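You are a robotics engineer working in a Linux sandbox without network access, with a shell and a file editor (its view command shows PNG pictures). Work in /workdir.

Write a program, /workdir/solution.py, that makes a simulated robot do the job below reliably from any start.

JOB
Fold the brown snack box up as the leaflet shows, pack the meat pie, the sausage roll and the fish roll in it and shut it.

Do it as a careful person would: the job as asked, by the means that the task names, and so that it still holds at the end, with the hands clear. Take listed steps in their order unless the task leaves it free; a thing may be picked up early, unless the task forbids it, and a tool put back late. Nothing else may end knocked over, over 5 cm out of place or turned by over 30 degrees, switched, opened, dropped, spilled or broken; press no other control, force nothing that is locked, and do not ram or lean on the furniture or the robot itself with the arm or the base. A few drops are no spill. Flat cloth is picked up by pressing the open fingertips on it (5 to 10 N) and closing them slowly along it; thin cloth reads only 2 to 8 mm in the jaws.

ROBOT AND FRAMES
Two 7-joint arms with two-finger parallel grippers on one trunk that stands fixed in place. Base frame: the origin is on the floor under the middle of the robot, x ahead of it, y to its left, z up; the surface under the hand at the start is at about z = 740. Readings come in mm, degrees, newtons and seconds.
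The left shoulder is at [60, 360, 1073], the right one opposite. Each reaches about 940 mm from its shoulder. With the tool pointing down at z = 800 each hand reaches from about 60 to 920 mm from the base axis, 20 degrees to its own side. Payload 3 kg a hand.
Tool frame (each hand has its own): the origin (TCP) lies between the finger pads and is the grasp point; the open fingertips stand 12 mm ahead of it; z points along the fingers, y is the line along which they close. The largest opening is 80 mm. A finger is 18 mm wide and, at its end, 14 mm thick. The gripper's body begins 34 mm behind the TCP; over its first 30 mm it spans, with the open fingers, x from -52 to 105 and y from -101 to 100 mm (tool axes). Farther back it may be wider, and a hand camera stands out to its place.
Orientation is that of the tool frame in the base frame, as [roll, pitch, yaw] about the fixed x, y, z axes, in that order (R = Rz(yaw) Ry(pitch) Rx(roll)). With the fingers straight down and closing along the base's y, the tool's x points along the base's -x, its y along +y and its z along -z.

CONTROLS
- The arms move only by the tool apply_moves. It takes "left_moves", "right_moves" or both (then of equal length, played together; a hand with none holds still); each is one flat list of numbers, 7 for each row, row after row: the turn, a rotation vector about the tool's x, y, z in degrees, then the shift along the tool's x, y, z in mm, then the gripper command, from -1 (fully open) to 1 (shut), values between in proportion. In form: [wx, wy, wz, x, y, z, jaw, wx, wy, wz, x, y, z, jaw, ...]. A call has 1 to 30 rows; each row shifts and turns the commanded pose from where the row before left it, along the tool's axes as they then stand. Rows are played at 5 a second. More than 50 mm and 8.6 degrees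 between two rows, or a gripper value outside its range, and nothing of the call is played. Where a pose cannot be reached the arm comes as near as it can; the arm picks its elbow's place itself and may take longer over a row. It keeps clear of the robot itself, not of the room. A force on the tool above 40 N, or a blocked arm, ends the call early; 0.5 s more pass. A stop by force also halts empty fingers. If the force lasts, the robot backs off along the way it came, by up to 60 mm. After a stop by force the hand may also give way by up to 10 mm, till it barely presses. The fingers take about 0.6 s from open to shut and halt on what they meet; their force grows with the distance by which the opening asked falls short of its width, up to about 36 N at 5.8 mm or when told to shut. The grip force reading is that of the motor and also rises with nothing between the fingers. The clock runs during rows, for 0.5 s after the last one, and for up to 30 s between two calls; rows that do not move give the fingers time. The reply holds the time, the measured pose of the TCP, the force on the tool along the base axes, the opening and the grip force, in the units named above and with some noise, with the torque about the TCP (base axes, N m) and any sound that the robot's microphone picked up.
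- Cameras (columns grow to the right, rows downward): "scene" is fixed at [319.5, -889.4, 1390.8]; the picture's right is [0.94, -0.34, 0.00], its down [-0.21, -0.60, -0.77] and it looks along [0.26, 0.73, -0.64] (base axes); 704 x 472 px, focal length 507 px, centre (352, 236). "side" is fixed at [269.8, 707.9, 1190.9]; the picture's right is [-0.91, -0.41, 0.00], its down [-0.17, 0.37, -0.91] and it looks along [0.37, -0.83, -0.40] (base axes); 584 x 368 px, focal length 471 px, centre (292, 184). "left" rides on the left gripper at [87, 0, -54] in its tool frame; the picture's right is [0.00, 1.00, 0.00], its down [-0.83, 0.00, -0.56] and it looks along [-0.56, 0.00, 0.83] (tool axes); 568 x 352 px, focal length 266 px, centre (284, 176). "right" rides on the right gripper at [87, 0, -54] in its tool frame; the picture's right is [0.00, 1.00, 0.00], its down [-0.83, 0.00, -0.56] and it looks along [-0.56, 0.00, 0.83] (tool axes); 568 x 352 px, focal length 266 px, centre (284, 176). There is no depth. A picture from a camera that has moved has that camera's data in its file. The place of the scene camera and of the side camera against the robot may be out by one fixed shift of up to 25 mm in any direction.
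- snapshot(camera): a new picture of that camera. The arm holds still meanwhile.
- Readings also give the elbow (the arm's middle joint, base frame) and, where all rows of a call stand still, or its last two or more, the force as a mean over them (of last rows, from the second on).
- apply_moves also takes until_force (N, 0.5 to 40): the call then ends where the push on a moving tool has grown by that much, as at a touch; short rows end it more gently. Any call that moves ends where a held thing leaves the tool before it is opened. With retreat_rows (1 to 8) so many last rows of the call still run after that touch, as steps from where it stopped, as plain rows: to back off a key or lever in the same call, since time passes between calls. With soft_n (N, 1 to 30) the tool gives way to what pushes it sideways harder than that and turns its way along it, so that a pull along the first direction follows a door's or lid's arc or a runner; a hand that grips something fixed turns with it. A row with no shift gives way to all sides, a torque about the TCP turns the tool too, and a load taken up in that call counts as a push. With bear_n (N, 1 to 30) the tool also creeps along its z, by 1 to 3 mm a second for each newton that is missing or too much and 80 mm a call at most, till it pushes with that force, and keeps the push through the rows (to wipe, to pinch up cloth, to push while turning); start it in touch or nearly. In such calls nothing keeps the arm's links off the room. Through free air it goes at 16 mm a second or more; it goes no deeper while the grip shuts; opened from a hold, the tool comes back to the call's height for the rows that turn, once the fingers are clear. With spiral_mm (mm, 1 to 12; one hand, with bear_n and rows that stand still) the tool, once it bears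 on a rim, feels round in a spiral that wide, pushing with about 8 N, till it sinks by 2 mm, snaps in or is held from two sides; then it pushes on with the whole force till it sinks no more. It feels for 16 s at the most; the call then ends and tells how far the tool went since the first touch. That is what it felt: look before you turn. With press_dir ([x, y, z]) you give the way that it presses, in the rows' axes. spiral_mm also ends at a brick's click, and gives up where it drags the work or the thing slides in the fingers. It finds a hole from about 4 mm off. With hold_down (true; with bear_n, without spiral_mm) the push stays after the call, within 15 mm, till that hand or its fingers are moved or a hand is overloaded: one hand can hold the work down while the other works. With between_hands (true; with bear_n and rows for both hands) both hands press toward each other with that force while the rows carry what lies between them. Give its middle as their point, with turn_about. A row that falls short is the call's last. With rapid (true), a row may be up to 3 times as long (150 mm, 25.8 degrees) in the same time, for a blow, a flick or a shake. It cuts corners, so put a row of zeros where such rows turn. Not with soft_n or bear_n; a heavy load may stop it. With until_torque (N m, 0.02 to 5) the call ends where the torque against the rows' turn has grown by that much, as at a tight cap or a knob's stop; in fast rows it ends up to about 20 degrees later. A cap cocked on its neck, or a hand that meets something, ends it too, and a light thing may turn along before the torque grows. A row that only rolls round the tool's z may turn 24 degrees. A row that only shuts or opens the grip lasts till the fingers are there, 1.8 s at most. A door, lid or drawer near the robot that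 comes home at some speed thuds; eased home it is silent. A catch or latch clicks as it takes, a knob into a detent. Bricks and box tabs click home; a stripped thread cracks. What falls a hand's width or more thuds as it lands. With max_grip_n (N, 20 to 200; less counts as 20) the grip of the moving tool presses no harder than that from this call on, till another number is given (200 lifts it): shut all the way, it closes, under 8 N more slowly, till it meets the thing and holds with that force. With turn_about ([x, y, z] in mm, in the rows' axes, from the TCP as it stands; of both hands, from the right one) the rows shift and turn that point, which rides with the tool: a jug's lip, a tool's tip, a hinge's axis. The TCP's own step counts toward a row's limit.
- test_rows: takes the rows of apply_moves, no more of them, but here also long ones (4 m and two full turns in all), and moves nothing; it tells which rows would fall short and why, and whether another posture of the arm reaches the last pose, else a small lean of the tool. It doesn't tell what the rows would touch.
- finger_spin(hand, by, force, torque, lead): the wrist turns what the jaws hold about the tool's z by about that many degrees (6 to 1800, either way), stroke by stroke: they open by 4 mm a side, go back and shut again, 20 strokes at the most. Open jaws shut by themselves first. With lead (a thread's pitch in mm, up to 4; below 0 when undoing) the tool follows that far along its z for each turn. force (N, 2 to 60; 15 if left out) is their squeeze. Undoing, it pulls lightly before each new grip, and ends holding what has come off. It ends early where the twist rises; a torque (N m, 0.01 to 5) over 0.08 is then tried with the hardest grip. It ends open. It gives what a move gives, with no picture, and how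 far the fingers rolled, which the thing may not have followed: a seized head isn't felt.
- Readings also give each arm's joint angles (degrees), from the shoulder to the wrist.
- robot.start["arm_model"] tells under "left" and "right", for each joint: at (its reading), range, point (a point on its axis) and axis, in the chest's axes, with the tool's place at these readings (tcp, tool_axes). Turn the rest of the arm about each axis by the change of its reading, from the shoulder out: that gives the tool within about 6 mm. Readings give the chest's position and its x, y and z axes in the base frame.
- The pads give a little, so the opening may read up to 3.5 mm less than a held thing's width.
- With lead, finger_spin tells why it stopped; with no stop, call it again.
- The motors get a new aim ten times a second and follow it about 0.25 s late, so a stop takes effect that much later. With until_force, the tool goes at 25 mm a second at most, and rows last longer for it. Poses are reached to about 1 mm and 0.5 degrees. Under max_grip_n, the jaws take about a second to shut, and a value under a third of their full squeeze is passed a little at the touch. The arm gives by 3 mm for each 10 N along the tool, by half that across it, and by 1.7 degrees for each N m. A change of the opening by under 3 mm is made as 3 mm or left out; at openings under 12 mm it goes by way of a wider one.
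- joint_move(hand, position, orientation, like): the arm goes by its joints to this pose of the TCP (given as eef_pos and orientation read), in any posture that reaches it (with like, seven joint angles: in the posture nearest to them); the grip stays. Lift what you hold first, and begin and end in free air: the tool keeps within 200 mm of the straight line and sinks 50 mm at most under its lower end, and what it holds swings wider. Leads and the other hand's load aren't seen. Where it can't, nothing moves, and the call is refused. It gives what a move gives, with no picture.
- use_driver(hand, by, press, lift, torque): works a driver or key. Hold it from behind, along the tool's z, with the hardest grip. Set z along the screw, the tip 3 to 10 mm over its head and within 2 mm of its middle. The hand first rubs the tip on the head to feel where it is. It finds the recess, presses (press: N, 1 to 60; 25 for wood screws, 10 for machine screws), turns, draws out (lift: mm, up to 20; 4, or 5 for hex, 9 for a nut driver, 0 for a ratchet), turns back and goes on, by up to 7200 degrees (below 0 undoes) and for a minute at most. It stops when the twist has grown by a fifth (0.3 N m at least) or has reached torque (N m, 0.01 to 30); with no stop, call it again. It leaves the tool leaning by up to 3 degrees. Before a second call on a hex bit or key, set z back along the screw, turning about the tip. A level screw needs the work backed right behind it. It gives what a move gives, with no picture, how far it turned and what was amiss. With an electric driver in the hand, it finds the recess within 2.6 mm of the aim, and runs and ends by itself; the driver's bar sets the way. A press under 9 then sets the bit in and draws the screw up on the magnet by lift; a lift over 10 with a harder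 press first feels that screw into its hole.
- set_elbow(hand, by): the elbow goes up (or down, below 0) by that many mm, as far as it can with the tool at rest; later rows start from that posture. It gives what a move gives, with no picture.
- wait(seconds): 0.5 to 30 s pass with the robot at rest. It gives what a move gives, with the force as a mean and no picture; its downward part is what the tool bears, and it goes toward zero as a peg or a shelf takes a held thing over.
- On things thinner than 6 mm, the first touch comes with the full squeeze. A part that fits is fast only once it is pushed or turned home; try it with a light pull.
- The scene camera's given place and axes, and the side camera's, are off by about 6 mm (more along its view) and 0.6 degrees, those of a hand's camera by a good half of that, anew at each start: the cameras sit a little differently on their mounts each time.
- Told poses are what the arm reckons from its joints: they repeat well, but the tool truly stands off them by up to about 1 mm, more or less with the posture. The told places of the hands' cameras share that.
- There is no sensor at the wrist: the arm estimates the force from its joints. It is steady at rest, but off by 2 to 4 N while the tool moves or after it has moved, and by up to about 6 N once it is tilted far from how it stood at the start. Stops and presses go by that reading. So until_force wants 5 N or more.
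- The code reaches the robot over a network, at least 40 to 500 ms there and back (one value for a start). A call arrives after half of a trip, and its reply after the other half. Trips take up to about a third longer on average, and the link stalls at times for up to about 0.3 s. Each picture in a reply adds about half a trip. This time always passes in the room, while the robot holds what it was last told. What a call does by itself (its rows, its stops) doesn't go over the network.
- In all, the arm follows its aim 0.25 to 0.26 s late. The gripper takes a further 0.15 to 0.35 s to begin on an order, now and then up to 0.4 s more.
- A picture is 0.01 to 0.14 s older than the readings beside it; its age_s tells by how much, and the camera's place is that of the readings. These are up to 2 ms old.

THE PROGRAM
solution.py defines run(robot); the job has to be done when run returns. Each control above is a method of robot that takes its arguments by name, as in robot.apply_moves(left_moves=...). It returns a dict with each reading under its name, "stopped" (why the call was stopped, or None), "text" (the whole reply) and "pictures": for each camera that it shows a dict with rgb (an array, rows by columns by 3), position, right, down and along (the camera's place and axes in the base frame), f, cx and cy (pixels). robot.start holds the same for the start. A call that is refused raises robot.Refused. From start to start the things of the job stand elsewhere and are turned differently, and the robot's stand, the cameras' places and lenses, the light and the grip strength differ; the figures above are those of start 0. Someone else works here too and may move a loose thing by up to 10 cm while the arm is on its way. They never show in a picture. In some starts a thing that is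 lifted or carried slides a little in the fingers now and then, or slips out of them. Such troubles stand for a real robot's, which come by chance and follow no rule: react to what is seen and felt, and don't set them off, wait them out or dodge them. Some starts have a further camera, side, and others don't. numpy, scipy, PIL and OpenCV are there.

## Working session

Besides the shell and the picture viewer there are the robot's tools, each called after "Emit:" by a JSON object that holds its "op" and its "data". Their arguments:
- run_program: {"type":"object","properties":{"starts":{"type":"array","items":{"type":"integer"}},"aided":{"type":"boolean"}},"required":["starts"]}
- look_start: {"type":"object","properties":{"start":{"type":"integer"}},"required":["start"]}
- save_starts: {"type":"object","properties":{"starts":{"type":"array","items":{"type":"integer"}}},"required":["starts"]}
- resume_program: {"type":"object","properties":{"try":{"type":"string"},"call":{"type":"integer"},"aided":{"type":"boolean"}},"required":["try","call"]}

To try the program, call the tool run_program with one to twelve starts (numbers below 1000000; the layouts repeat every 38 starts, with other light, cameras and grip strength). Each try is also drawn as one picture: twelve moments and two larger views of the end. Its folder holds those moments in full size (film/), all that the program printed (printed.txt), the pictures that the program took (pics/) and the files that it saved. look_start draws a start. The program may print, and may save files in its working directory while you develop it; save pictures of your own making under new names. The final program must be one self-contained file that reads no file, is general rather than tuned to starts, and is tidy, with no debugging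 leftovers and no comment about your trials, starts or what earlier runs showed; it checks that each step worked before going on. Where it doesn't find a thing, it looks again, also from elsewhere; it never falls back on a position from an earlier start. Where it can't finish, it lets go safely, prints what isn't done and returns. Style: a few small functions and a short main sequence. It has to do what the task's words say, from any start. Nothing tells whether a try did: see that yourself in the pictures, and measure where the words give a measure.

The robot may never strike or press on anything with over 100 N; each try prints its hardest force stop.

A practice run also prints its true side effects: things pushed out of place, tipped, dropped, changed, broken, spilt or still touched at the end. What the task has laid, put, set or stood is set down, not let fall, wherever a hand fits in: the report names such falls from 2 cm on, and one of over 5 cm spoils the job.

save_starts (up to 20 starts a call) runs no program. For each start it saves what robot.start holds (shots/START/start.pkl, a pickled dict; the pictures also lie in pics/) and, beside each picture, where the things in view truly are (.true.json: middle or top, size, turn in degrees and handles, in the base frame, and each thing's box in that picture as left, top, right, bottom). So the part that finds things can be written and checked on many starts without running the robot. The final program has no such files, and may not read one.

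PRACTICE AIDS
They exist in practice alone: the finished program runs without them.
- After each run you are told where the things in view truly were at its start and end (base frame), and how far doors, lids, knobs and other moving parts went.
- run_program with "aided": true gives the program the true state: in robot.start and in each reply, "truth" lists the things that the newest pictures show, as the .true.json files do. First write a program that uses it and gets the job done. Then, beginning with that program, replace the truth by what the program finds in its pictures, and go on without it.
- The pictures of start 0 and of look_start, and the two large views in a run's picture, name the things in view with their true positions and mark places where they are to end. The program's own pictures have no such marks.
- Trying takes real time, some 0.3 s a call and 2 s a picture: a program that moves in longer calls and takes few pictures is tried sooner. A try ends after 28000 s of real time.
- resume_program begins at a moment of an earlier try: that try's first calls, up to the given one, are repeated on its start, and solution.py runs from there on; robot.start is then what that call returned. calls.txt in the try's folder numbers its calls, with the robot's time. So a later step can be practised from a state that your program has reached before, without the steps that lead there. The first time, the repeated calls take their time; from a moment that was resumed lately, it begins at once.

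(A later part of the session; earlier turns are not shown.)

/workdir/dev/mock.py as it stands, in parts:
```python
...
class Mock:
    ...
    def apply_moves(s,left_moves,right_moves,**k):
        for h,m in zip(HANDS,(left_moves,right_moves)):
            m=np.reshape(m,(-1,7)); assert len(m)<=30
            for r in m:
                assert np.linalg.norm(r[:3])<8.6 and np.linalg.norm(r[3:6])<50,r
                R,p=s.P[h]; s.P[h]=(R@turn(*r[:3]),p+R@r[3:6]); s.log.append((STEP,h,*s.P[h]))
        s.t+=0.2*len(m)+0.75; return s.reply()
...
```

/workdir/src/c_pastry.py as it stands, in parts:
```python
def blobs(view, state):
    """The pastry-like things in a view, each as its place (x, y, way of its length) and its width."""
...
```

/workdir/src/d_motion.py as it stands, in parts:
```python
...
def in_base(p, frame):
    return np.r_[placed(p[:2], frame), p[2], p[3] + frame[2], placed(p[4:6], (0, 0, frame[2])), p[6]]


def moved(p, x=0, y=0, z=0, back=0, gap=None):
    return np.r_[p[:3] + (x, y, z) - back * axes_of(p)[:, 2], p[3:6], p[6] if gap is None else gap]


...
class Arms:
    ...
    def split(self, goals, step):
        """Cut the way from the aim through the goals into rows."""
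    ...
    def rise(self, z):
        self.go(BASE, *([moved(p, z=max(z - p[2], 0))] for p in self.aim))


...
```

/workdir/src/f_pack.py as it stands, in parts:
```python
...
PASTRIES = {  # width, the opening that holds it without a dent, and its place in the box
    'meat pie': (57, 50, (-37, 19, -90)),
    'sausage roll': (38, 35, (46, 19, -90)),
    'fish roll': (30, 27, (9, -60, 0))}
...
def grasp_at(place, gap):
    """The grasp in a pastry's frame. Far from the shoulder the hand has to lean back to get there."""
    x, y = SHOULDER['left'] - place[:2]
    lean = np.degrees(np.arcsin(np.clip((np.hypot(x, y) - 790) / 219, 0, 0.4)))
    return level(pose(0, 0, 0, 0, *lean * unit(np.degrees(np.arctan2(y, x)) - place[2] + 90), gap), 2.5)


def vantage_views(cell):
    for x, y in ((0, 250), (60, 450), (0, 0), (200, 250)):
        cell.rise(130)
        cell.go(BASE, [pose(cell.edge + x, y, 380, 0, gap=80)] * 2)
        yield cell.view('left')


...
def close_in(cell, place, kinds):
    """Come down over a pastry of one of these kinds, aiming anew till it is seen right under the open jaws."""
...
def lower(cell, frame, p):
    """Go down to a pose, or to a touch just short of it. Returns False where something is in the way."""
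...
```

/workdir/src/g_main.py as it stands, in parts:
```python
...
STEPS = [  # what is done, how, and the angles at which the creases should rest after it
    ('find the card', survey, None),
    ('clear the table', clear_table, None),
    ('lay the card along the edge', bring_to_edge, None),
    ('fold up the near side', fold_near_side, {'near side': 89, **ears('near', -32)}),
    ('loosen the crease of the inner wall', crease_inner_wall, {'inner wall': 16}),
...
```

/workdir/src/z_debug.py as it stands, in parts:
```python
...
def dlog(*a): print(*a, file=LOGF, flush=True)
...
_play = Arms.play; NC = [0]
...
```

```bash
cd /workdir; cat > dev/x4.py <<'E'
def exp(cell):
    for view in vantage_views(cell):
        seen = blobs(view, cell.box)
        if len(seen) >= 3: break
    def go(ps, **k):
        st = ''
        for _ in range(3):
            s = _play(cell, cell.split([np.array([in_base(p, place), cell.aim[1]]) for p in ps], 20), **k)
            if not s: break
            st += f"!({cell.reading['left_opening']})"; ps = ps[-1:]
        return st
    for pastry in seen:
        kind, place = close_in(cell, pastry[0], ['sausage roll', 'fish roll'])
        if not kind: continue
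        width, gap, _ = PASTRIES[kind]
        g = grasp_at(place, width+18); lower(cell, place, g)
        for q in {'sausage roll': (36.6, 35.8, 35), 'fish roll': (29, 28.3, 27.6)}[kind]:
            out = []
            for _ in range(4):
                h = moved(g, gap=q); t0 = cell.reading['clock']; s = go([h]); r = cell.reading; s += f"{r['clock']-t0:.1f}s {r['left_opening']}/{r['left_finger_force']}"
                s += go([moved(h, z=z) for z in (3, 8, 16)]+[moved(h, z=16)]*10); r = cell.reading
                TRUTH.clear(); cell.view('left'); s += f" {r['left_finger_force']} z{TRUTH[kind]['centre'][2]-740:.0f}"
                go([moved(h, z=z) for z in (10, 5, 2, 0)]); go([g]); out.append(s)
            dlog(kind[0], q, ' | '.join(out))
        cell.rise(130)
    raise SystemExit
STEPS[1] = ('clear the table', exp, None)
E
python mk.py extra=dev/x4.py
```

```text
1237 lines
```

Emit:
{"op": "run_program", "data": {"starts": [3,27,36,8], "aided": true}}

```text
start 3: the program ran to its end; ended at 220 s after 161 calls; force stops 0; side effects: none; picture: runs/101_start3/film.png
truly, at the start (base frame, mm): brown snack box middle [597.0, -207.0, 741.0], turned 172.0 degrees; meat pie middle [464.0, 80.0, 753.0], turned 116.0 degrees; brown snack box inside top [597.0, -209.0, 743.0], turned 172.0 degrees; sausage roll middle [567.0, 79.0, 753.0], turned 98.0 degrees; fish roll middle [693.0, 67.0, 752.0], turned -8.0 degrees; brown snack box inner wall middle [622.0, -26.0, 741.0], turned to -0.0 degrees (shut 90.0, open 0.0); brown snack box wall top middle [618.0, -56.0, 741.0], turned to -0.0 degrees (shut 90.0, open 0.0); brown snack box right front ear middle [497.0, -70.0, 741.0], turned to -0.0 degrees (shut 90.0, open 0.0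); brown snack box back wall middle [580.0, -329.0, 741.0], turned to -0.0 degrees (shut 90.0, open 0.0); brown snack box front wall middle [614.0, -85.0, 741.0], turned to -0.0 degrees (shut 90.0, open 0.0); brown snack box right back ear middle [463.0, -312.0, 741.0], turned to 0.0 degrees (shut 90.0, open 0.0); brown snack box right side middle [480.0, -191.0, 741.0], turned to 0.0 degrees (shut 90.0, open 0.0); brown snack box left back ear middle [697.0, -345.0, 741.0], turned to 0.0 degrees (shut 90.0, open 0.0); brown snack box left side middle [714.0, -223.0, 741.0], turned to 0.0 degrees (shut 90.0, open 0.0); brown snack box lid middle [564.0, -446.0, 741.0], turned to 0.0 degrees (shut 90.0, open 0.0); brown snack box right lid wing middle [457.0, -435.0, 741.0], turned to 0.0 degrees (shut 90.0, open 0.0)
truly, at the end (base frame, mm): brown snack box middle [597.0, -207.0, 741.0], turned 172.0 degrees; meat pie middle [464.0, 80.0, 753.0], turned 116.0 degrees; brown snack box inside top [597.0, -209.0, 743.0], turned 172.0 degrees; sausage roll middle [563.0, 80.0, 753.0], turned 99.0 degrees; fish roll middle [694.0, 67.0, 752.0], turned -8.0 degrees; brown snack box inner wall middle [622.0, -26.0, 741.0], turned to -0.0 degrees (shut 90.0, open 0.0); brown snack box wall top middle [618.0, -56.0, 741.0], turned to -0.0 degrees (shut 90.0, open 0.0); brown snack box front wall middle [614.0, -85.0, 741.0], turned to -0.0 degrees (shut 90.0, open 0.0); brown snack box left front ear middle [731.0, -102.0, 741.0], turned to -0.0 degrees (shut 90.0, open 0.0); brown snack box lid middle [564.0, -446.0, 741.0], turned to 0.0 degrees (shut 90.0, open 0.0); brown snack box left lid wing middle [671.0, -464.0, 741.0], turned to 0.0 degrees (shut 90.0, open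 0.0); brown snack box lid flap middle [549.0, -559.0, 741.0], turned to 0.0 degrees (shut 90.0, open 0.0); brown snack box right lid wing middle [457.0, -435.0, 741.0], turned to 0.0 degrees (shut 90.0, open 0.0); brown snack box back wall middle [580.0, -329.0, 741.0], turned to -0.0 degrees (shut 90.0, open 0.0); brown snack box right front ear middle [497.0, -70.0, 741.0], turned to -0.0 degrees (shut 90.0, open 0.0); brown snack box left back ear middle [697.0, -345.0, 741.0], turned to 0.0 degrees (shut 90.0, open 0.0)
truly, parts that move: brown snack box inner wall turns from 90 (shut) to 0 (open) degrees: -0 at the start, -0 to -0 on the way, -0 at the end; brown snack box wall top turns from 90 (shut) to 0 (open) degrees: -0 at the start, -0 to -0 on the way, -0 at the end; brown snack box right front ear turns from 90 (shut) to 0 (open) degrees: -0 at the start, -0 to -0 on the way, -0 at the end; brown snack box back wall turns from 90 (shut) to 0 (open) degrees: -0 at the start, -0 to -0 on the way, -0 at the end; brown snack box front wall turns from 90 (shut) to 0 (open) degrees: -0 at the start, -0 to -0 on the way, -0 at the end; brown snack box right back ear turns from 90 (shut) to 0 (open) degrees: 0 at the start, 0 to 0 on the way, 0 at the end; brown snack box right side turns from 90 (shut) to 0 (open) degrees: 0 at the start, 0 to 0 on the way, 0 at the end; brown snack box left back ear turns from 90 (shut) to 0 (open) degrees: 0 at the start, 0 to 0 on the way, 0 at the end

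start 27: the program ran to its end; ended at 222 s after 163 calls; force stops 0; side effects: none; picture: runs/101_start27/film.png
truly, at the start (base frame, mm): brown snack box middle [569.0, -95.0, 741.0], turned -150.0 degrees; meat pie middle [422.0, 224.0, 753.0], turned 30.0 degrees; brown snack box inside top [570.0, -96.0, 743.0], turned -150.0 degrees; sausage roll middle [735.0, 234.0, 753.0], turned 107.0 degrees; fish roll middle [578.0, 320.0, 752.0], turned 176.0 degrees; brown snack box left back ear middle [732.0, -143.0, 741.0], turned to 0.0 degrees (shut 90.0, open 0.0); brown snack box left side middle [672.0, -36.0, 741.0], turned to 0.0 degrees (shut 90.0, open 0.0); brown snack box back wall middle [630.0, -202.0, 741.0], turned to -0.0 degrees (shut 90.0, open 0.0); brown snack box left lid wing middle [784.0, -254.0, 741.0], turned to 0.0 degrees (shut 90.0, open 0.0); brown snack box lid middle [688.0, -304.0, 741.0], turned to 0.0 degrees (shut 90.0, open 0.0); leaflet middle [941.0, -103.0, 873.0], turned -83.0 degrees; brown snack box left front ear middle [611.0, 70.0, 741.0], turned to -0.0 degrees (shut 90.0, open 0.0); brown snack box right back ear middle [527.0, -260.0, 741.0], turned to 0.0 degrees (shut 90.0, open 0.0); brown snack box right side middle [466.0, -153.0, 741.0], turned to 0.0 degrees (shut 90.0, open 0.0); brown snack box front wall middle [508.0, 13.0, 741.0], turned to -0.0 degrees (shut 90.0, open 0.0); brown snack box wall top middle [493.0, 38.0, 741.0], turned to -0.0 degrees (shut 90.0, open 0.0)
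truly, at the end (base frame, mm): brown snack box middle [569.0, -95.0, 741.0], turned -150.0 degrees; meat pie middle [422.0, 224.0, 753.0], turned 30.0 degrees; brown snack box inside top [570.0, -96.0, 743.0], turned -150.0 degrees; sausage roll middle [736.0, 234.0, 753.0], turned 107.0 degrees; fish roll middle [578.0, 321.0, 752.0], turned 176.0 degrees; brown snack box right lid wing middle [596.0, -361.0, 741.0], turned to 0.0 degrees (shut 90.0, open 0.0); brown snack box left front ear middle [611.0, 70.0, 741.0], turned to -0.0 degrees (shut 90.0, open 0.0); brown snack box right back ear middle [527.0, -260.0, 741.0], turned to 0.0 degrees (shut 90.0, open 0.0); brown snack box lid middle [688.0, -304.0, 741.0], turned to 0.0 degrees (shut 90.0, open 0.0); brown snack box back wall middle [630.0, -202.0, 741.0], turned to -0.0 degrees (shut 90.0, open 0.0); brown snack box lid flap middle [744.0, -403.0, 741.0], turned to 0.0 degrees (shut 90.0, open 0.0); brown snack box left side middle [672.0, -36.0, 741.0], turned to 0.0 degrees (shut 90.0, open 0.0); brown snack box right side middle [466.0, -153.0, 741.0], turned to 0.0 degrees (shut 90.0, open 0.0); brown snack box left lid wing middle [784.0, -254.0, 741.0], turned to 0.0 degrees (shut 90.0, open 0.0); brown snack box inner wall middle [479.0, 64.0, 741.0], turned to -0.0 degrees (shut 90.0, open 0.0); brown snack box wall top middle [493.0, 38.0, 741.0], turned to -0.0 degrees (shut 90.0, open 0.0)
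truly, parts that move: brown snack box left back ear turns from 90 (shut) to 0 (open) degrees: 0 at the start, 0 to 0 on the way, 0 at the end; brown snack box left side turns from 90 (shut) to 0 (open) degrees: 0 at the start, 0 to 0 on the way, 0 at the end; brown snack box back wall turns from 90 (shut) to 0 (open) degrees: -0 at the start, -0 to -0 on the way, -0 at the end; brown snack box left lid wing turns from 90 (shut) to 0 (open) degrees: 0 at the start, 0 to 0 on the way, 0 at the end; brown snack box lid turns from 90 (shut) to 0 (open) degrees: 0 at the start, 0 to 0 on the way, 0 at the end; brown snack box left front ear turns from 90 (shut) to 0 (open) degrees: -0 at the start, -0 to -0 on the way, -0 at the end; brown snack box right back ear turns from 90 (shut) to 0 (open) degrees: 0 at the start, 0 to 0 on the way, 0 at the end; brown snack box right side turns from 90 (shut) to 0 (open) degrees: 0 at the start, 0 to 0 on the way, 0 at the end

start 36: the program ran to its end; ended at 230 s after 163 calls; force stops 0; side effects: none; picture: runs/101_start36/film.png
truly, at the start (base frame, mm): brown snack box middle [660.0, -168.0, 741.0], turned 163.0 degrees; meat pie middle [511.0, 125.0, 753.0], turned 138.0 degrees; brown snack box inside top [660.0, -170.0, 743.0], turned 163.0 degrees; sausage roll middle [654.0, 133.0, 753.0], turned 121.0 degrees; fish roll middle [752.0, 389.0, 752.0], turned 4.0 degrees; brown snack box back wall middle [625.0, -286.0, 741.0], turned to -0.0 degrees (shut 90.0, open 0.0); brown snack box right back ear middle [512.0, -252.0, 741.0], turned to 0.0 degrees (shut 90.0, open 0.0); brown snack box right side middle [547.0, -134.0, 741.0], turned to 0.0 degrees (shut 90.0, open 0.0); brown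 snack box left back ear middle [738.0, -319.0, 741.0], turned to 0.0 degrees (shut 90.0, open 0.0); brown snack box lid middle [591.0, -399.0, 741.0], turned to 0.0 degrees (shut 90.0, open 0.0); brown snack box left side middle [773.0, -202.0, 741.0], turned to 0.0 degrees (shut 90.0, open 0.0); brown snack box right lid wing middle [486.0, -372.0, 741.0], turned to 0.0 degrees (shut 90.0, open 0.0); brown snack box left lid wing middle [693.0, -433.0, 741.0], turned to 0.0 degrees (shut 90.0, open 0.0); brown snack box front wall middle [695.0, -50.0, 741.0], turned to -0.0 degrees (shut 90.0, open 0.0); brown snack box right front ear middle [582.0, -17.0, 741.0], turned to -0.0 degrees (shut 90.0, open 0.0); brown snack box wall top middle [704.0, -21.0, 741.0], turned to -0.0 degrees (shut 90.0, open 0.0)
truly, at the end (base frame, mm): brown snack box middle [660.0, -168.0, 741.0], turned 163.0 degrees; meat pie middle [511.0, 125.0, 753.0], turned 138.0 degrees; brown snack box inside top [660.0, -170.0, 743.0], turned 163.0 degrees; sausage roll middle [654.0, 135.0, 753.0], turned 120.0 degrees; fish roll middle [752.0, 388.0, 752.0], turned 4.0 degrees; brown snack box lid middle [591.0, -399.0, 741.0], turned to 0.0 degrees (shut 90.0, open 0.0); brown snack box lid flap middle [558.0, -508.0, 741.0], turned to 0.0 degrees (shut 90.0, open 0.0); brown snack box right lid wing middle [486.0, -372.0, 741.0], turned to 0.0 degrees (shut 90.0, open 0.0); brown snack box left lid wing middle [693.0, -433.0, 741.0], turned to 0.0 degrees (shut 90.0, open 0.0); brown snack box back wall middle [625.0, -286.0, 741.0], turned to -0.0 degrees (shut 90.0, open 0.0); brown snack box right back ear middle [512.0, -252.0, 741.0], turned to 0.0 degrees (shut 90.0, open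 0.0); brown snack box left back ear middle [738.0, -319.0, 741.0], turned to 0.0 degrees (shut 90.0, open 0.0); brown snack box right side middle [547.0, -134.0, 741.0], turned to 0.0 degrees (shut 90.0, open 0.0); brown snack box left side middle [773.0, -202.0, 741.0], turned to 0.0 degrees (shut 90.0, open 0.0); brown snack box inner wall middle [712.0, 7.0, 741.0], turned to -0.0 degrees (shut 90.0, open 0.0); brown snack box wall top middle [704.0, -21.0, 741.0], turned to -0.0 degrees (shut 90.0, open 0.0)
truly, parts that move: brown snack box back wall turns from 90 (shut) to 0 (open) degrees: -0 at the start, -0 to -0 on the way, -0 at the end; brown snack box right back ear turns from 90 (shut) to 0 (open) degrees: 0 at the start, 0 to 0 on the way, 0 at the end; brown snack box right side turns from 90 (shut) to 0 (open) degrees: 0 at the start, 0 to 0 on the way, 0 at the end; brown snack box left back ear turns from 90 (shut) to 0 (open) degrees: 0 at the start, 0 to 0 on the way, 0 at the end; brown snack box lid turns from 90 (shut) to 0 (open) degrees: 0 at the start, 0 to 0 on the way, 0 at the end; brown snack box left side turns from 90 (shut) to 0 (open) degrees: 0 at the start, 0 to 0 on the way, 0 at the end; brown snack box right lid wing turns from 90 (shut) to 0 (open) degrees: 0 at the start, 0 to 0 on the way, 0 at the end; brown snack box left lid wing turns from 90 (shut) to 0 (open) degrees: 0 at the start, 0 to 0 on the way, 0 at the end

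start 8: the program ran to its end; ended at 236 s after 164 calls; force stops 0; side effects: none; picture: runs/101_start8/film.png
truly, at the start (base frame, mm): brown snack box middle [568.0, -195.0, 741.0], turned -152.0 degrees; meat pie middle [491.0, 98.0, 753.0], turned 4.0 degrees; brown snack box inside top [569.0, -197.0, 743.0], turned -152.0 degrees; sausage roll middle [575.0, 204.0, 753.0], turned 20.0 degrees; fish roll middle [705.0, 138.0, 752.0], turned -25.0 degrees; brown snack box back wall middle [627.0, -304.0, 741.0], turned to -0.0 degrees (shut 90.0, open 0.0); brown snack box right back ear middle [523.0, -359.0, 741.0], turned to 0.0 degrees (shut 90.0, open 0.0); brown snack box lid middle [683.0, -408.0, 741.0], turned to 0.0 degrees (shut 90.0, open 0.0); brown snack box right side middle [464.0, -252.0, 741.0], turned to 0.0 degrees (shut 90.0, open 0.0); brown snack box right lid wing middle [590.0, -462.0, 741.0], turned to 0.0 degrees (shut 90.0, open 0.0); brown snack box left back ear middle [730.0, -247.0, 741.0], turned to 0.0 degrees (shut 90.0, open 0.0); brown snack box left side middle [672.0, -139.0, 741.0], turned to 0.0 degrees (shut 90.0, open 0.0); brown snack box left lid wing middle [779.0, -359.0, 741.0], turned to 0.0 degrees (shut 90.0, open 0.0); brown snack box front wall middle [509.0, -87.0, 741.0], turned to -0.0 degrees (shut 90.0, open 0.0); brown snack box lid flap middle [737.0, -507.0, 741.0], turned to 0.0 degrees (shut 90.0, open 0.0); brown snack box inner wall middle [481.0, -35.0, 741.0], turned to -0.0 degrees (shut 90.0, open 0.0)
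truly, at the end (base frame, mm): brown snack box middle [568.0, -195.0, 741.0], turned -152.0 degrees; meat pie middle [491.0, 98.0, 753.0], turned 4.0 degrees; brown snack box inside top [569.0, -197.0, 743.0], turned -152.0 degrees; sausage roll middle [574.0, 205.0, 753.0], turned 20.0 degrees; fish roll middle [705.0, 139.0, 752.0], turned -25.0 degrees; brown snack box right lid wing middle [590.0, -462.0, 741.0], turned to 0.0 degrees (shut 90.0, open 0.0); brown snack box left front ear middle [613.0, -31.0, 741.0], turned to -0.0 degrees (shut 90.0, open 0.0); brown snack box right back ear middle [523.0, -359.0, 741.0], turned to 0.0 degrees (shut 90.0, open 0.0); brown snack box lid middle [683.0, -408.0, 741.0], turned to 0.0 degrees (shut 90.0, open 0.0); brown snack box back wall middle [627.0, -304.0, 741.0], turned to -0.0 degrees (shut 90.0, open 0.0); brown snack box lid flap middle [737.0, -507.0, 741.0], turned to 0.0 degrees (shut 90.0, open 0.0); brown snack box left side middle [672.0, -139.0, 741.0], turned to 0.0 degrees (shut 90.0, open 0.0); brown snack box right side middle [464.0, -252.0, 741.0], turned to 0.0 degrees (shut 90.0, open 0.0); brown snack box inner wall middle [481.0, -35.0, 741.0], turned to -0.0 degrees (shut 90.0, open 0.0); brown snack box left lid wing middle [779.0, -359.0, 741.0], turned to 0.0 degrees (shut 90.0, open 0.0); brown snack box wall top middle [495.0, -61.0, 741.0], turned to -0.0 degrees (shut 90.0, open 0.0)
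truly, parts that move: brown snack box back wall turns from 90 (shut) to 0 (open) degrees: -0 at the start, -0 to -0 on the way, -0 at the end; brown snack box right back ear turns from 90 (shut) to 0 (open) degrees: 0 at the start, 0 to 0 on the way, 0 at the end; brown snack box lid turns from 90 (shut) to 0 (open) degrees: 0 at the start, 0 to 0 on the way, 0 at the end; brown snack box right side turns from 90 (shut) to 0 (open) degrees: 0 at the start, 0 to 0 on the way, 0 at the end; brown snack box right lid wing turns from 90 (shut) to 0 (open) degrees: 0 at the start, 0 to 0 on the way, 0 at the end; brown snack box left back ear turns from 90 (shut) to 0 (open) degrees: 0 at the start, 0 to 0 on the way, 0 at the end; brown snack box left side turns from 90 (shut) to 0 (open) degrees: 0 at the start, 0 to 0 on the way, 0 at the end; brown snack box left lid wing turns from 90 (shut) to 0 (open) degrees: 0 at the start, 0 to 0 on the way, 0 at the end
```

```bash
cd /workdir; for d in runs/101*; do echo $d; cat $d/log.txt | tail -n +5 | grep -v sight; done
```

```text
runs/101_start27
f 29 1.0s 29.2/0.7 1.8 z27 | 1.9s 29.2/0.0 0.0 z12 | 1.1s 29.2/0.0 0.1 z12 | 1.2s 29.2/0.1 0.0 z12
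f 28.3 1.1s 28.2/0.1 0.1 z12 | 1.1s 28.2/0.1 0.1 z12 | 1.2s 28.2/0.0 0.0 z12 | 1.1s 28.2/0.0 0.0 z12
f 27.6 1.0s 27.4/1.0 1.8 z23 | 1.1s 27.5/0.6 0.5 z26 | 1.1s 27.5/0.2 0.4 z12 | 1.2s 27.5/0.0 0.3 z12
s 36.6 1.0s 36.8/1.3 0.3 z26 | 0.9s 35.0/1.0 2.0 z29 | 1.0s 35.0/2.1 1.7 z28 | 1.4s 35.0/1.3 2.0 z28
s 35.8 1.3s 34.7/2.0 1.8 z29 | 1.2s 36.1/1.6 2.0 z28 | 1.2s 34.2/2.7 2.0 z29 | 1.1s 34.6/1.9 1.7 z29
s 35 1.4s 34.1/1.8 2.3 z29 | 1.1s 35.4/0.9 1.8 z29 | 1.0s 35.3/1.4 1.7 z21 | 1.0s 35.4/0.4 0.8 z21
runs/101_start3
s 36.6 1.4s 35.6/2.0 1.1 z29 | 1.2s 37.0/1.1 1.7 z28 | 1.4s 35.3/1.6 1.8 z29 | 1.0s 36.6/1.4 1.8 z27
s 35.8 1.1s 36.3/1.4 2.0 z28 | 1.2s 32.0/15.7 1.9 z13 | 1.2s 36.0/0.5 1.2 z20 | 1.1s 34.0/1.8 0.1 z13
s 35 1.2s 35.3/1.0 2.0 z29 | 1.1s 35.3/0.2 0.1 z13 | 1.1s 33.7/1.5 1.1 z28 | 1.3s 33.7/2.3 1.1 z28
f 29 1.2s 29.0/1.0 1.4 z28 | 1.0s 29.4/0.7 1.2 z28 | 1.3s 27.4/1.8 1.7 z28 | 1.2s 29.0/1.7 1.8 z28
f 28.3 1.2s 28.4/1.4 1.8 z12 | 1.1s 26.7/5.0 2.2 z12 | 1.9s 28.1/0.0 0.2 z12 | 1.2s 28.1/0.1 0.0 z12
f 27.6 1.2s 28.1/0.1 0.1 z12 | 1.1s 28.1/0.1 0.0 z12 | 1.4s 28.1/0.0 0.0 z12 | 1.2s 28.1/0.1 0.0 z12
runs/101_start36
s 36.6 1.4s 35.4/1.1 1.3 z29 | 1.0s 35.4/1.9 1.3 z29 | 1.3s 36.8/1.1 2.1 z28 | 1.4s 35.0/1.6 1.5 z29
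s 35.8 1.2s 35.2/1.7 1.3 z29 | !(35.2)2.1s 35.2/1.0 1.3 z30 | 1.0s 32.0/17.4 0.0 z13 | 1.2s 35.9/0.0 0.1 z13
s 35 1.2s 35.2/0.5 1.8 z22 | 1.2s 35.4/0.1 0.7 z21 | 2.1s 36.1/0.0 0.1 z13 | 1.2s 35.2/0.4 1.2 z22
f 29 1.2s 29.2/1.0 1.7 z28 | 1.0s 27.6/1.9 1.1 z28 | 1.0s 27.6/1.6 2.0 z28 | 1.4s 27.6/2.1 2.2 z28
f 28.3 1.2s 27.6/2.2 2.5 z28 | 1.4s 27.4/2.4 1.7 z28 | 1.4s 27.6/2.0 2.6 z28 | 1.2s 27.4/2.4 2.0 z28
f 27.6 1.2s 27.8/1.5 1.3 z28 | 1.4s 27.1/2.2 2.2 z27 | 1.2s 27.1/1.5 1.7 z28 | 1.2s 27.8/1.6 2.3 z28
runs/101_start8
s 36.6 2.0s 36.6/0.6 1.0 z29 | 1.2s 35.6/1.1 2.4 z28 | 1.2s 37.0/1.3 2.1 z30 | 1.5s 35.6/1.0 1.5 z28
s 35.8 1.2s 36.0/1.0 1.1 z27 | !(30.4)3.4s 36.0/0.5 1.9 z29 | 2.1s 36.3/0.1 2.4 z14 | 2.1s 36.3/0.5 2.2 z22
s 35 1.2s 35.6/1.2 1.5 z27 | !(34.6)2.3s 34.6/1.5 1.5 z27 | 1.2s 35.3/1.7 1.8 z29 | !(33.3)2.8s 35.3/1.7 1.6 z14
f 29 1.2s 29.0/1.2 1.6 z28 | 2.0s 29.0/0.1 0.3 z12 | 1.0s 29.0/0.1 0.1 z12 | 1.3s 29.0/0.1 0.1 z12
f 28.3 1.3s 29.0/1.3 1.0 z27 | 1.2s 27.1/1.7 3.0 z28 | 1.3s 28.7/1.1 1.4 z28 | 1.2s 27.1/1.2 2.1 z27
f 27.6 1.6s 27.1/2.3 2.5 z28 | 2.0s 28.1/0.0 1.3 z25 | 1.2s 26.4/2.3 2.1 z28 | 1.0s 28.1/1.4 1.3 z28
```

```bash
cd /workdir; cat > dev/x4.py <<'E'
def exp(cell):
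    R = cell.robot
    def go(qs, m=0, ax=3):
        t0 = go.t; r = R.apply_moves(left_moves=[v for k, q in enumerate(qs) for v in (*[m*(-1)**k*(i == ax) for i in range(6)], 1-q/40)]); go.t = r['clock']
        return f"{r['clock']-t0:.1f}s:{r['left_opening']}"
    go.t = 0; go([48])
    for d in (0.5, 1, 1.4, 1.7, 2, 2.5, -1, -1.4, -1.7, -2.5):
        out = []
        for _ in range(2):
            go([48]); a = go([27]); out.append(a+'>'+go([27+d]*3))
        dlog('rest', d, *out)
    for m in (0, 1, 3, 8):
        for d in (0, 1, 1.4, 2, 2.8):
            out = []
            for _ in range(3):
                go([48]); out.append(go([27]+[27+d]*5, m))
            dlog('move', m, d, *out)
    raise SystemExit
STEPS[0] = ('find the card', exp, None)
E
python mk.py extra=dev/x4.py
```

```text
1229 lines
```

Emit:
{"op": "run_program", "data": {"starts": [36]}}

```text
start 36: the program ran to its end; ended at 255 s after 181 calls; force stops 0; side effects: none; picture: runs/102_start36/film.png
truly, at the start (base frame, mm): brown snack box middle [660.0, -168.0, 741.0], turned 163.0 degrees; meat pie middle [511.0, 125.0, 753.0], turned 138.0 degrees; brown snack box inside top [660.0, -170.0, 743.0], turned 163.0 degrees; sausage roll middle [654.0, 133.0, 753.0], turned 121.0 degrees; fish roll middle [752.0, 389.0, 752.0], turned 4.0 degrees; brown snack box back wall middle [625.0, -286.0, 741.0], turned to -0.0 degrees (shut 90.0, open 0.0); brown snack box right back ear middle [512.0, -252.0, 741.0], turned to 0.0 degrees (shut 90.0, open 0.0); brown snack box right side middle [547.0, -134.0, 741.0], turned to 0.0 degrees (shut 90.0, open 0.0); brown snack box left back ear middle [738.0, -319.0, 741.0], turned to 0.0 degrees (shut 90.0,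 open 0.0); brown snack box lid middle [591.0, -399.0, 741.0], turned to 0.0 degrees (shut 90.0, open 0.0); brown snack box left side middle [773.0, -202.0, 741.0], turned to 0.0 degrees (shut 90.0, open 0.0); brown snack box right lid wing middle [486.0, -372.0, 741.0], turned to 0.0 degrees (shut 90.0, open 0.0); brown snack box left lid wing middle [693.0, -433.0, 741.0], turned to 0.0 degrees (shut 90.0, open 0.0); brown snack box front wall middle [695.0, -50.0, 741.0], turned to -0.0 degrees (shut 90.0, open 0.0); brown snack box right front ear middle [582.0, -17.0, 741.0], turned to -0.0 degrees (shut 90.0, open 0.0); brown snack box wall top middle [704.0, -21.0, 741.0], turned to -0.0 degrees (shut 90.0, open 0.0)
truly, at the end (base frame, mm): brown snack box middle [660.0, -168.0, 741.0], turned 163.0 degrees; meat pie middle [511.0, 125.0, 753.0], turned 138.0 degrees; brown snack box inside top [660.0, -170.0, 743.0], turned 163.0 degrees; sausage roll middle [654.0, 133.0, 753.0], turned 121.0 degrees; fish roll middle [752.0, 389.0, 752.0], turned 4.0 degrees; brown snack box back wall middle [625.0, -286.0, 741.0], turned to -0.0 degrees (shut 90.0, open 0.0); brown snack box right back ear middle [512.0, -252.0, 741.0], turned to 0.0 degrees (shut 90.0, open 0.0); brown snack box right side middle [547.0, -134.0, 741.0], turned to 0.0 degrees (shut 90.0, open 0.0); brown snack box left back ear middle [738.0, -319.0, 741.0], turned to 0.0 degrees (shut 90.0, open 0.0); brown snack box lid middle [591.0, -399.0, 741.0], turned to 0.0 degrees (shut 90.0, open 0.0); brown snack box left side middle [773.0, -202.0, 741.0], turned to 0.0 degrees (shut 90.0, open 0.0); brown snack box right lid wing middle [486.0, -372.0, 741.0], turned to 0.0 degrees (shut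 90.0, open 0.0); brown snack box left lid wing middle [693.0, -433.0, 741.0], turned to 0.0 degrees (shut 90.0, open 0.0); brown snack box front wall middle [695.0, -50.0, 741.0], turned to -0.0 degrees (shut 90.0, open 0.0); brown snack box right front ear middle [582.0, -17.0, 741.0], turned to -0.0 degrees (shut 90.0, open 0.0); brown snack box wall top middle [704.0, -21.0, 741.0], turned to -0.0 degrees (shut 90.0, open 0.0)
truly, parts that move: brown snack box back wall turns from 90 (shut) to 0 (open) degrees: -0 at the start, -0 to -0 on the way, -0 at the end; brown snack box right back ear turns from 90 (shut) to 0 (open) degrees: 0 at the start, 0 to 0 on the way, 0 at the end; brown snack box right side turns from 90 (shut) to 0 (open) degrees: 0 at the start, 0 to 0 on the way, 0 at the end; brown snack box left back ear turns from 90 (shut) to 0 (open) degrees: 0 at the start, 0 to 0 on the way, 0 at the end; brown snack box lid turns from 90 (shut) to 0 (open) degrees: 0 at the start, 0 to 0 on the way, 0 at the end; brown snack box left side turns from 90 (shut) to 0 (open) degrees: 0 at the start, 0 to 0 on the way, 0 at the end; brown snack box right lid wing turns from 90 (shut) to 0 (open) degrees: 0 at the start, 0 to 0 on the way, 0 at the end; brown snack box left lid wing turns from 90 (shut) to 0 (open) degrees: 0 at the start, 0 to 0 on the way, 0 at the end
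```

```bash
cd /workdir; for d in runs/102*; do cat $d/log.txt; done
```

```text
[0] find the card
rest 0.5 1.2s:26.9>1.2s:26.9 1.2s:26.9>1.2s:26.9
rest 1 1.2s:26.9>1.1s:26.9 1.1s:26.9>1.2s:26.9
rest 1.4 1.2s:26.9>1.2s:26.9 1.0s:26.9>1.2s:26.9
rest 1.7 1.0s:26.9>1.2s:26.9 0.9s:26.9>1.2s:26.9
rest 2 1.1s:26.9>1.2s:29.9 1.2s:26.9>1.2s:29.9
rest 2.5 1.2s:26.9>1.2s:29.9 1.2s:26.9>1.2s:29.9
rest -1 1.2s:26.9>1.3s:26.9 1.3s:26.9>1.2s:26.9
rest -1.4 1.0s:26.9>1.2s:26.9 1.2s:26.9>1.4s:26.9
rest -1.7 1.0s:26.9>1.2s:26.9 1.1s:26.9>1.2s:26.9
rest -2.5 1.2s:26.9>1.2s:23.9 1.2s:26.9>1.2s:23.9
move 0 0 2.0s:26.9 2.4s:26.9 2.2s:26.9
move 0 1 2.0s:26.9 2.2s:26.9 2.2s:26.9
move 0 1.4 2.2s:26.9 2.0s:28.1 2.0s:26.9
move 0 2 2.0s:29.9 2.2s:29.9 2.2s:29.9
move 0 2.8 2.2s:29.9 2.4s:29.9 2.2s:29.9
move 1 0 1.8s:26.9 1.8s:26.9 1.8s:26.9
move 1 1 1.8s:28.1 1.8s:28.1 1.8s:28.1
move 1 1.4 1.8s:28.1 1.8s:28.1 1.8s:28.1
move 1 2 1.8s:29.0 1.8s:29.0 1.7s:29.0
move 1 2.8 1.8s:29.9 1.8s:29.9 1.8s:29.9
move 3 0 1.8s:26.9 1.8s:26.9 1.8s:26.9
move 3 1 1.9s:28.1 1.8s:28.1 1.8s:28.1
move 3 1.4 1.8s:28.1 1.8s:28.1 1.8s:28.1
move 3 2 1.8s:29.0 1.9s:29.0 1.8s:29.0
move 3 2.8 1.8s:29.9 1.8s:29.9 1.8s:29.9
move 8 0 1.8s:26.9 1.8s:26.9 1.8s:26.9
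move 8 1 1.7s:28.1 1.7s:28.1 1.8s:28.1
move 8 1.4 1.8s:28.1 1.8s:28.1 1.8s:28.1
move 8 2 1.8s:29.0 1.8s:29.0 1.8s:29.0
move 8 2.8 1.7s:29.9 1.8s:29.9 1.8s:29.9
```

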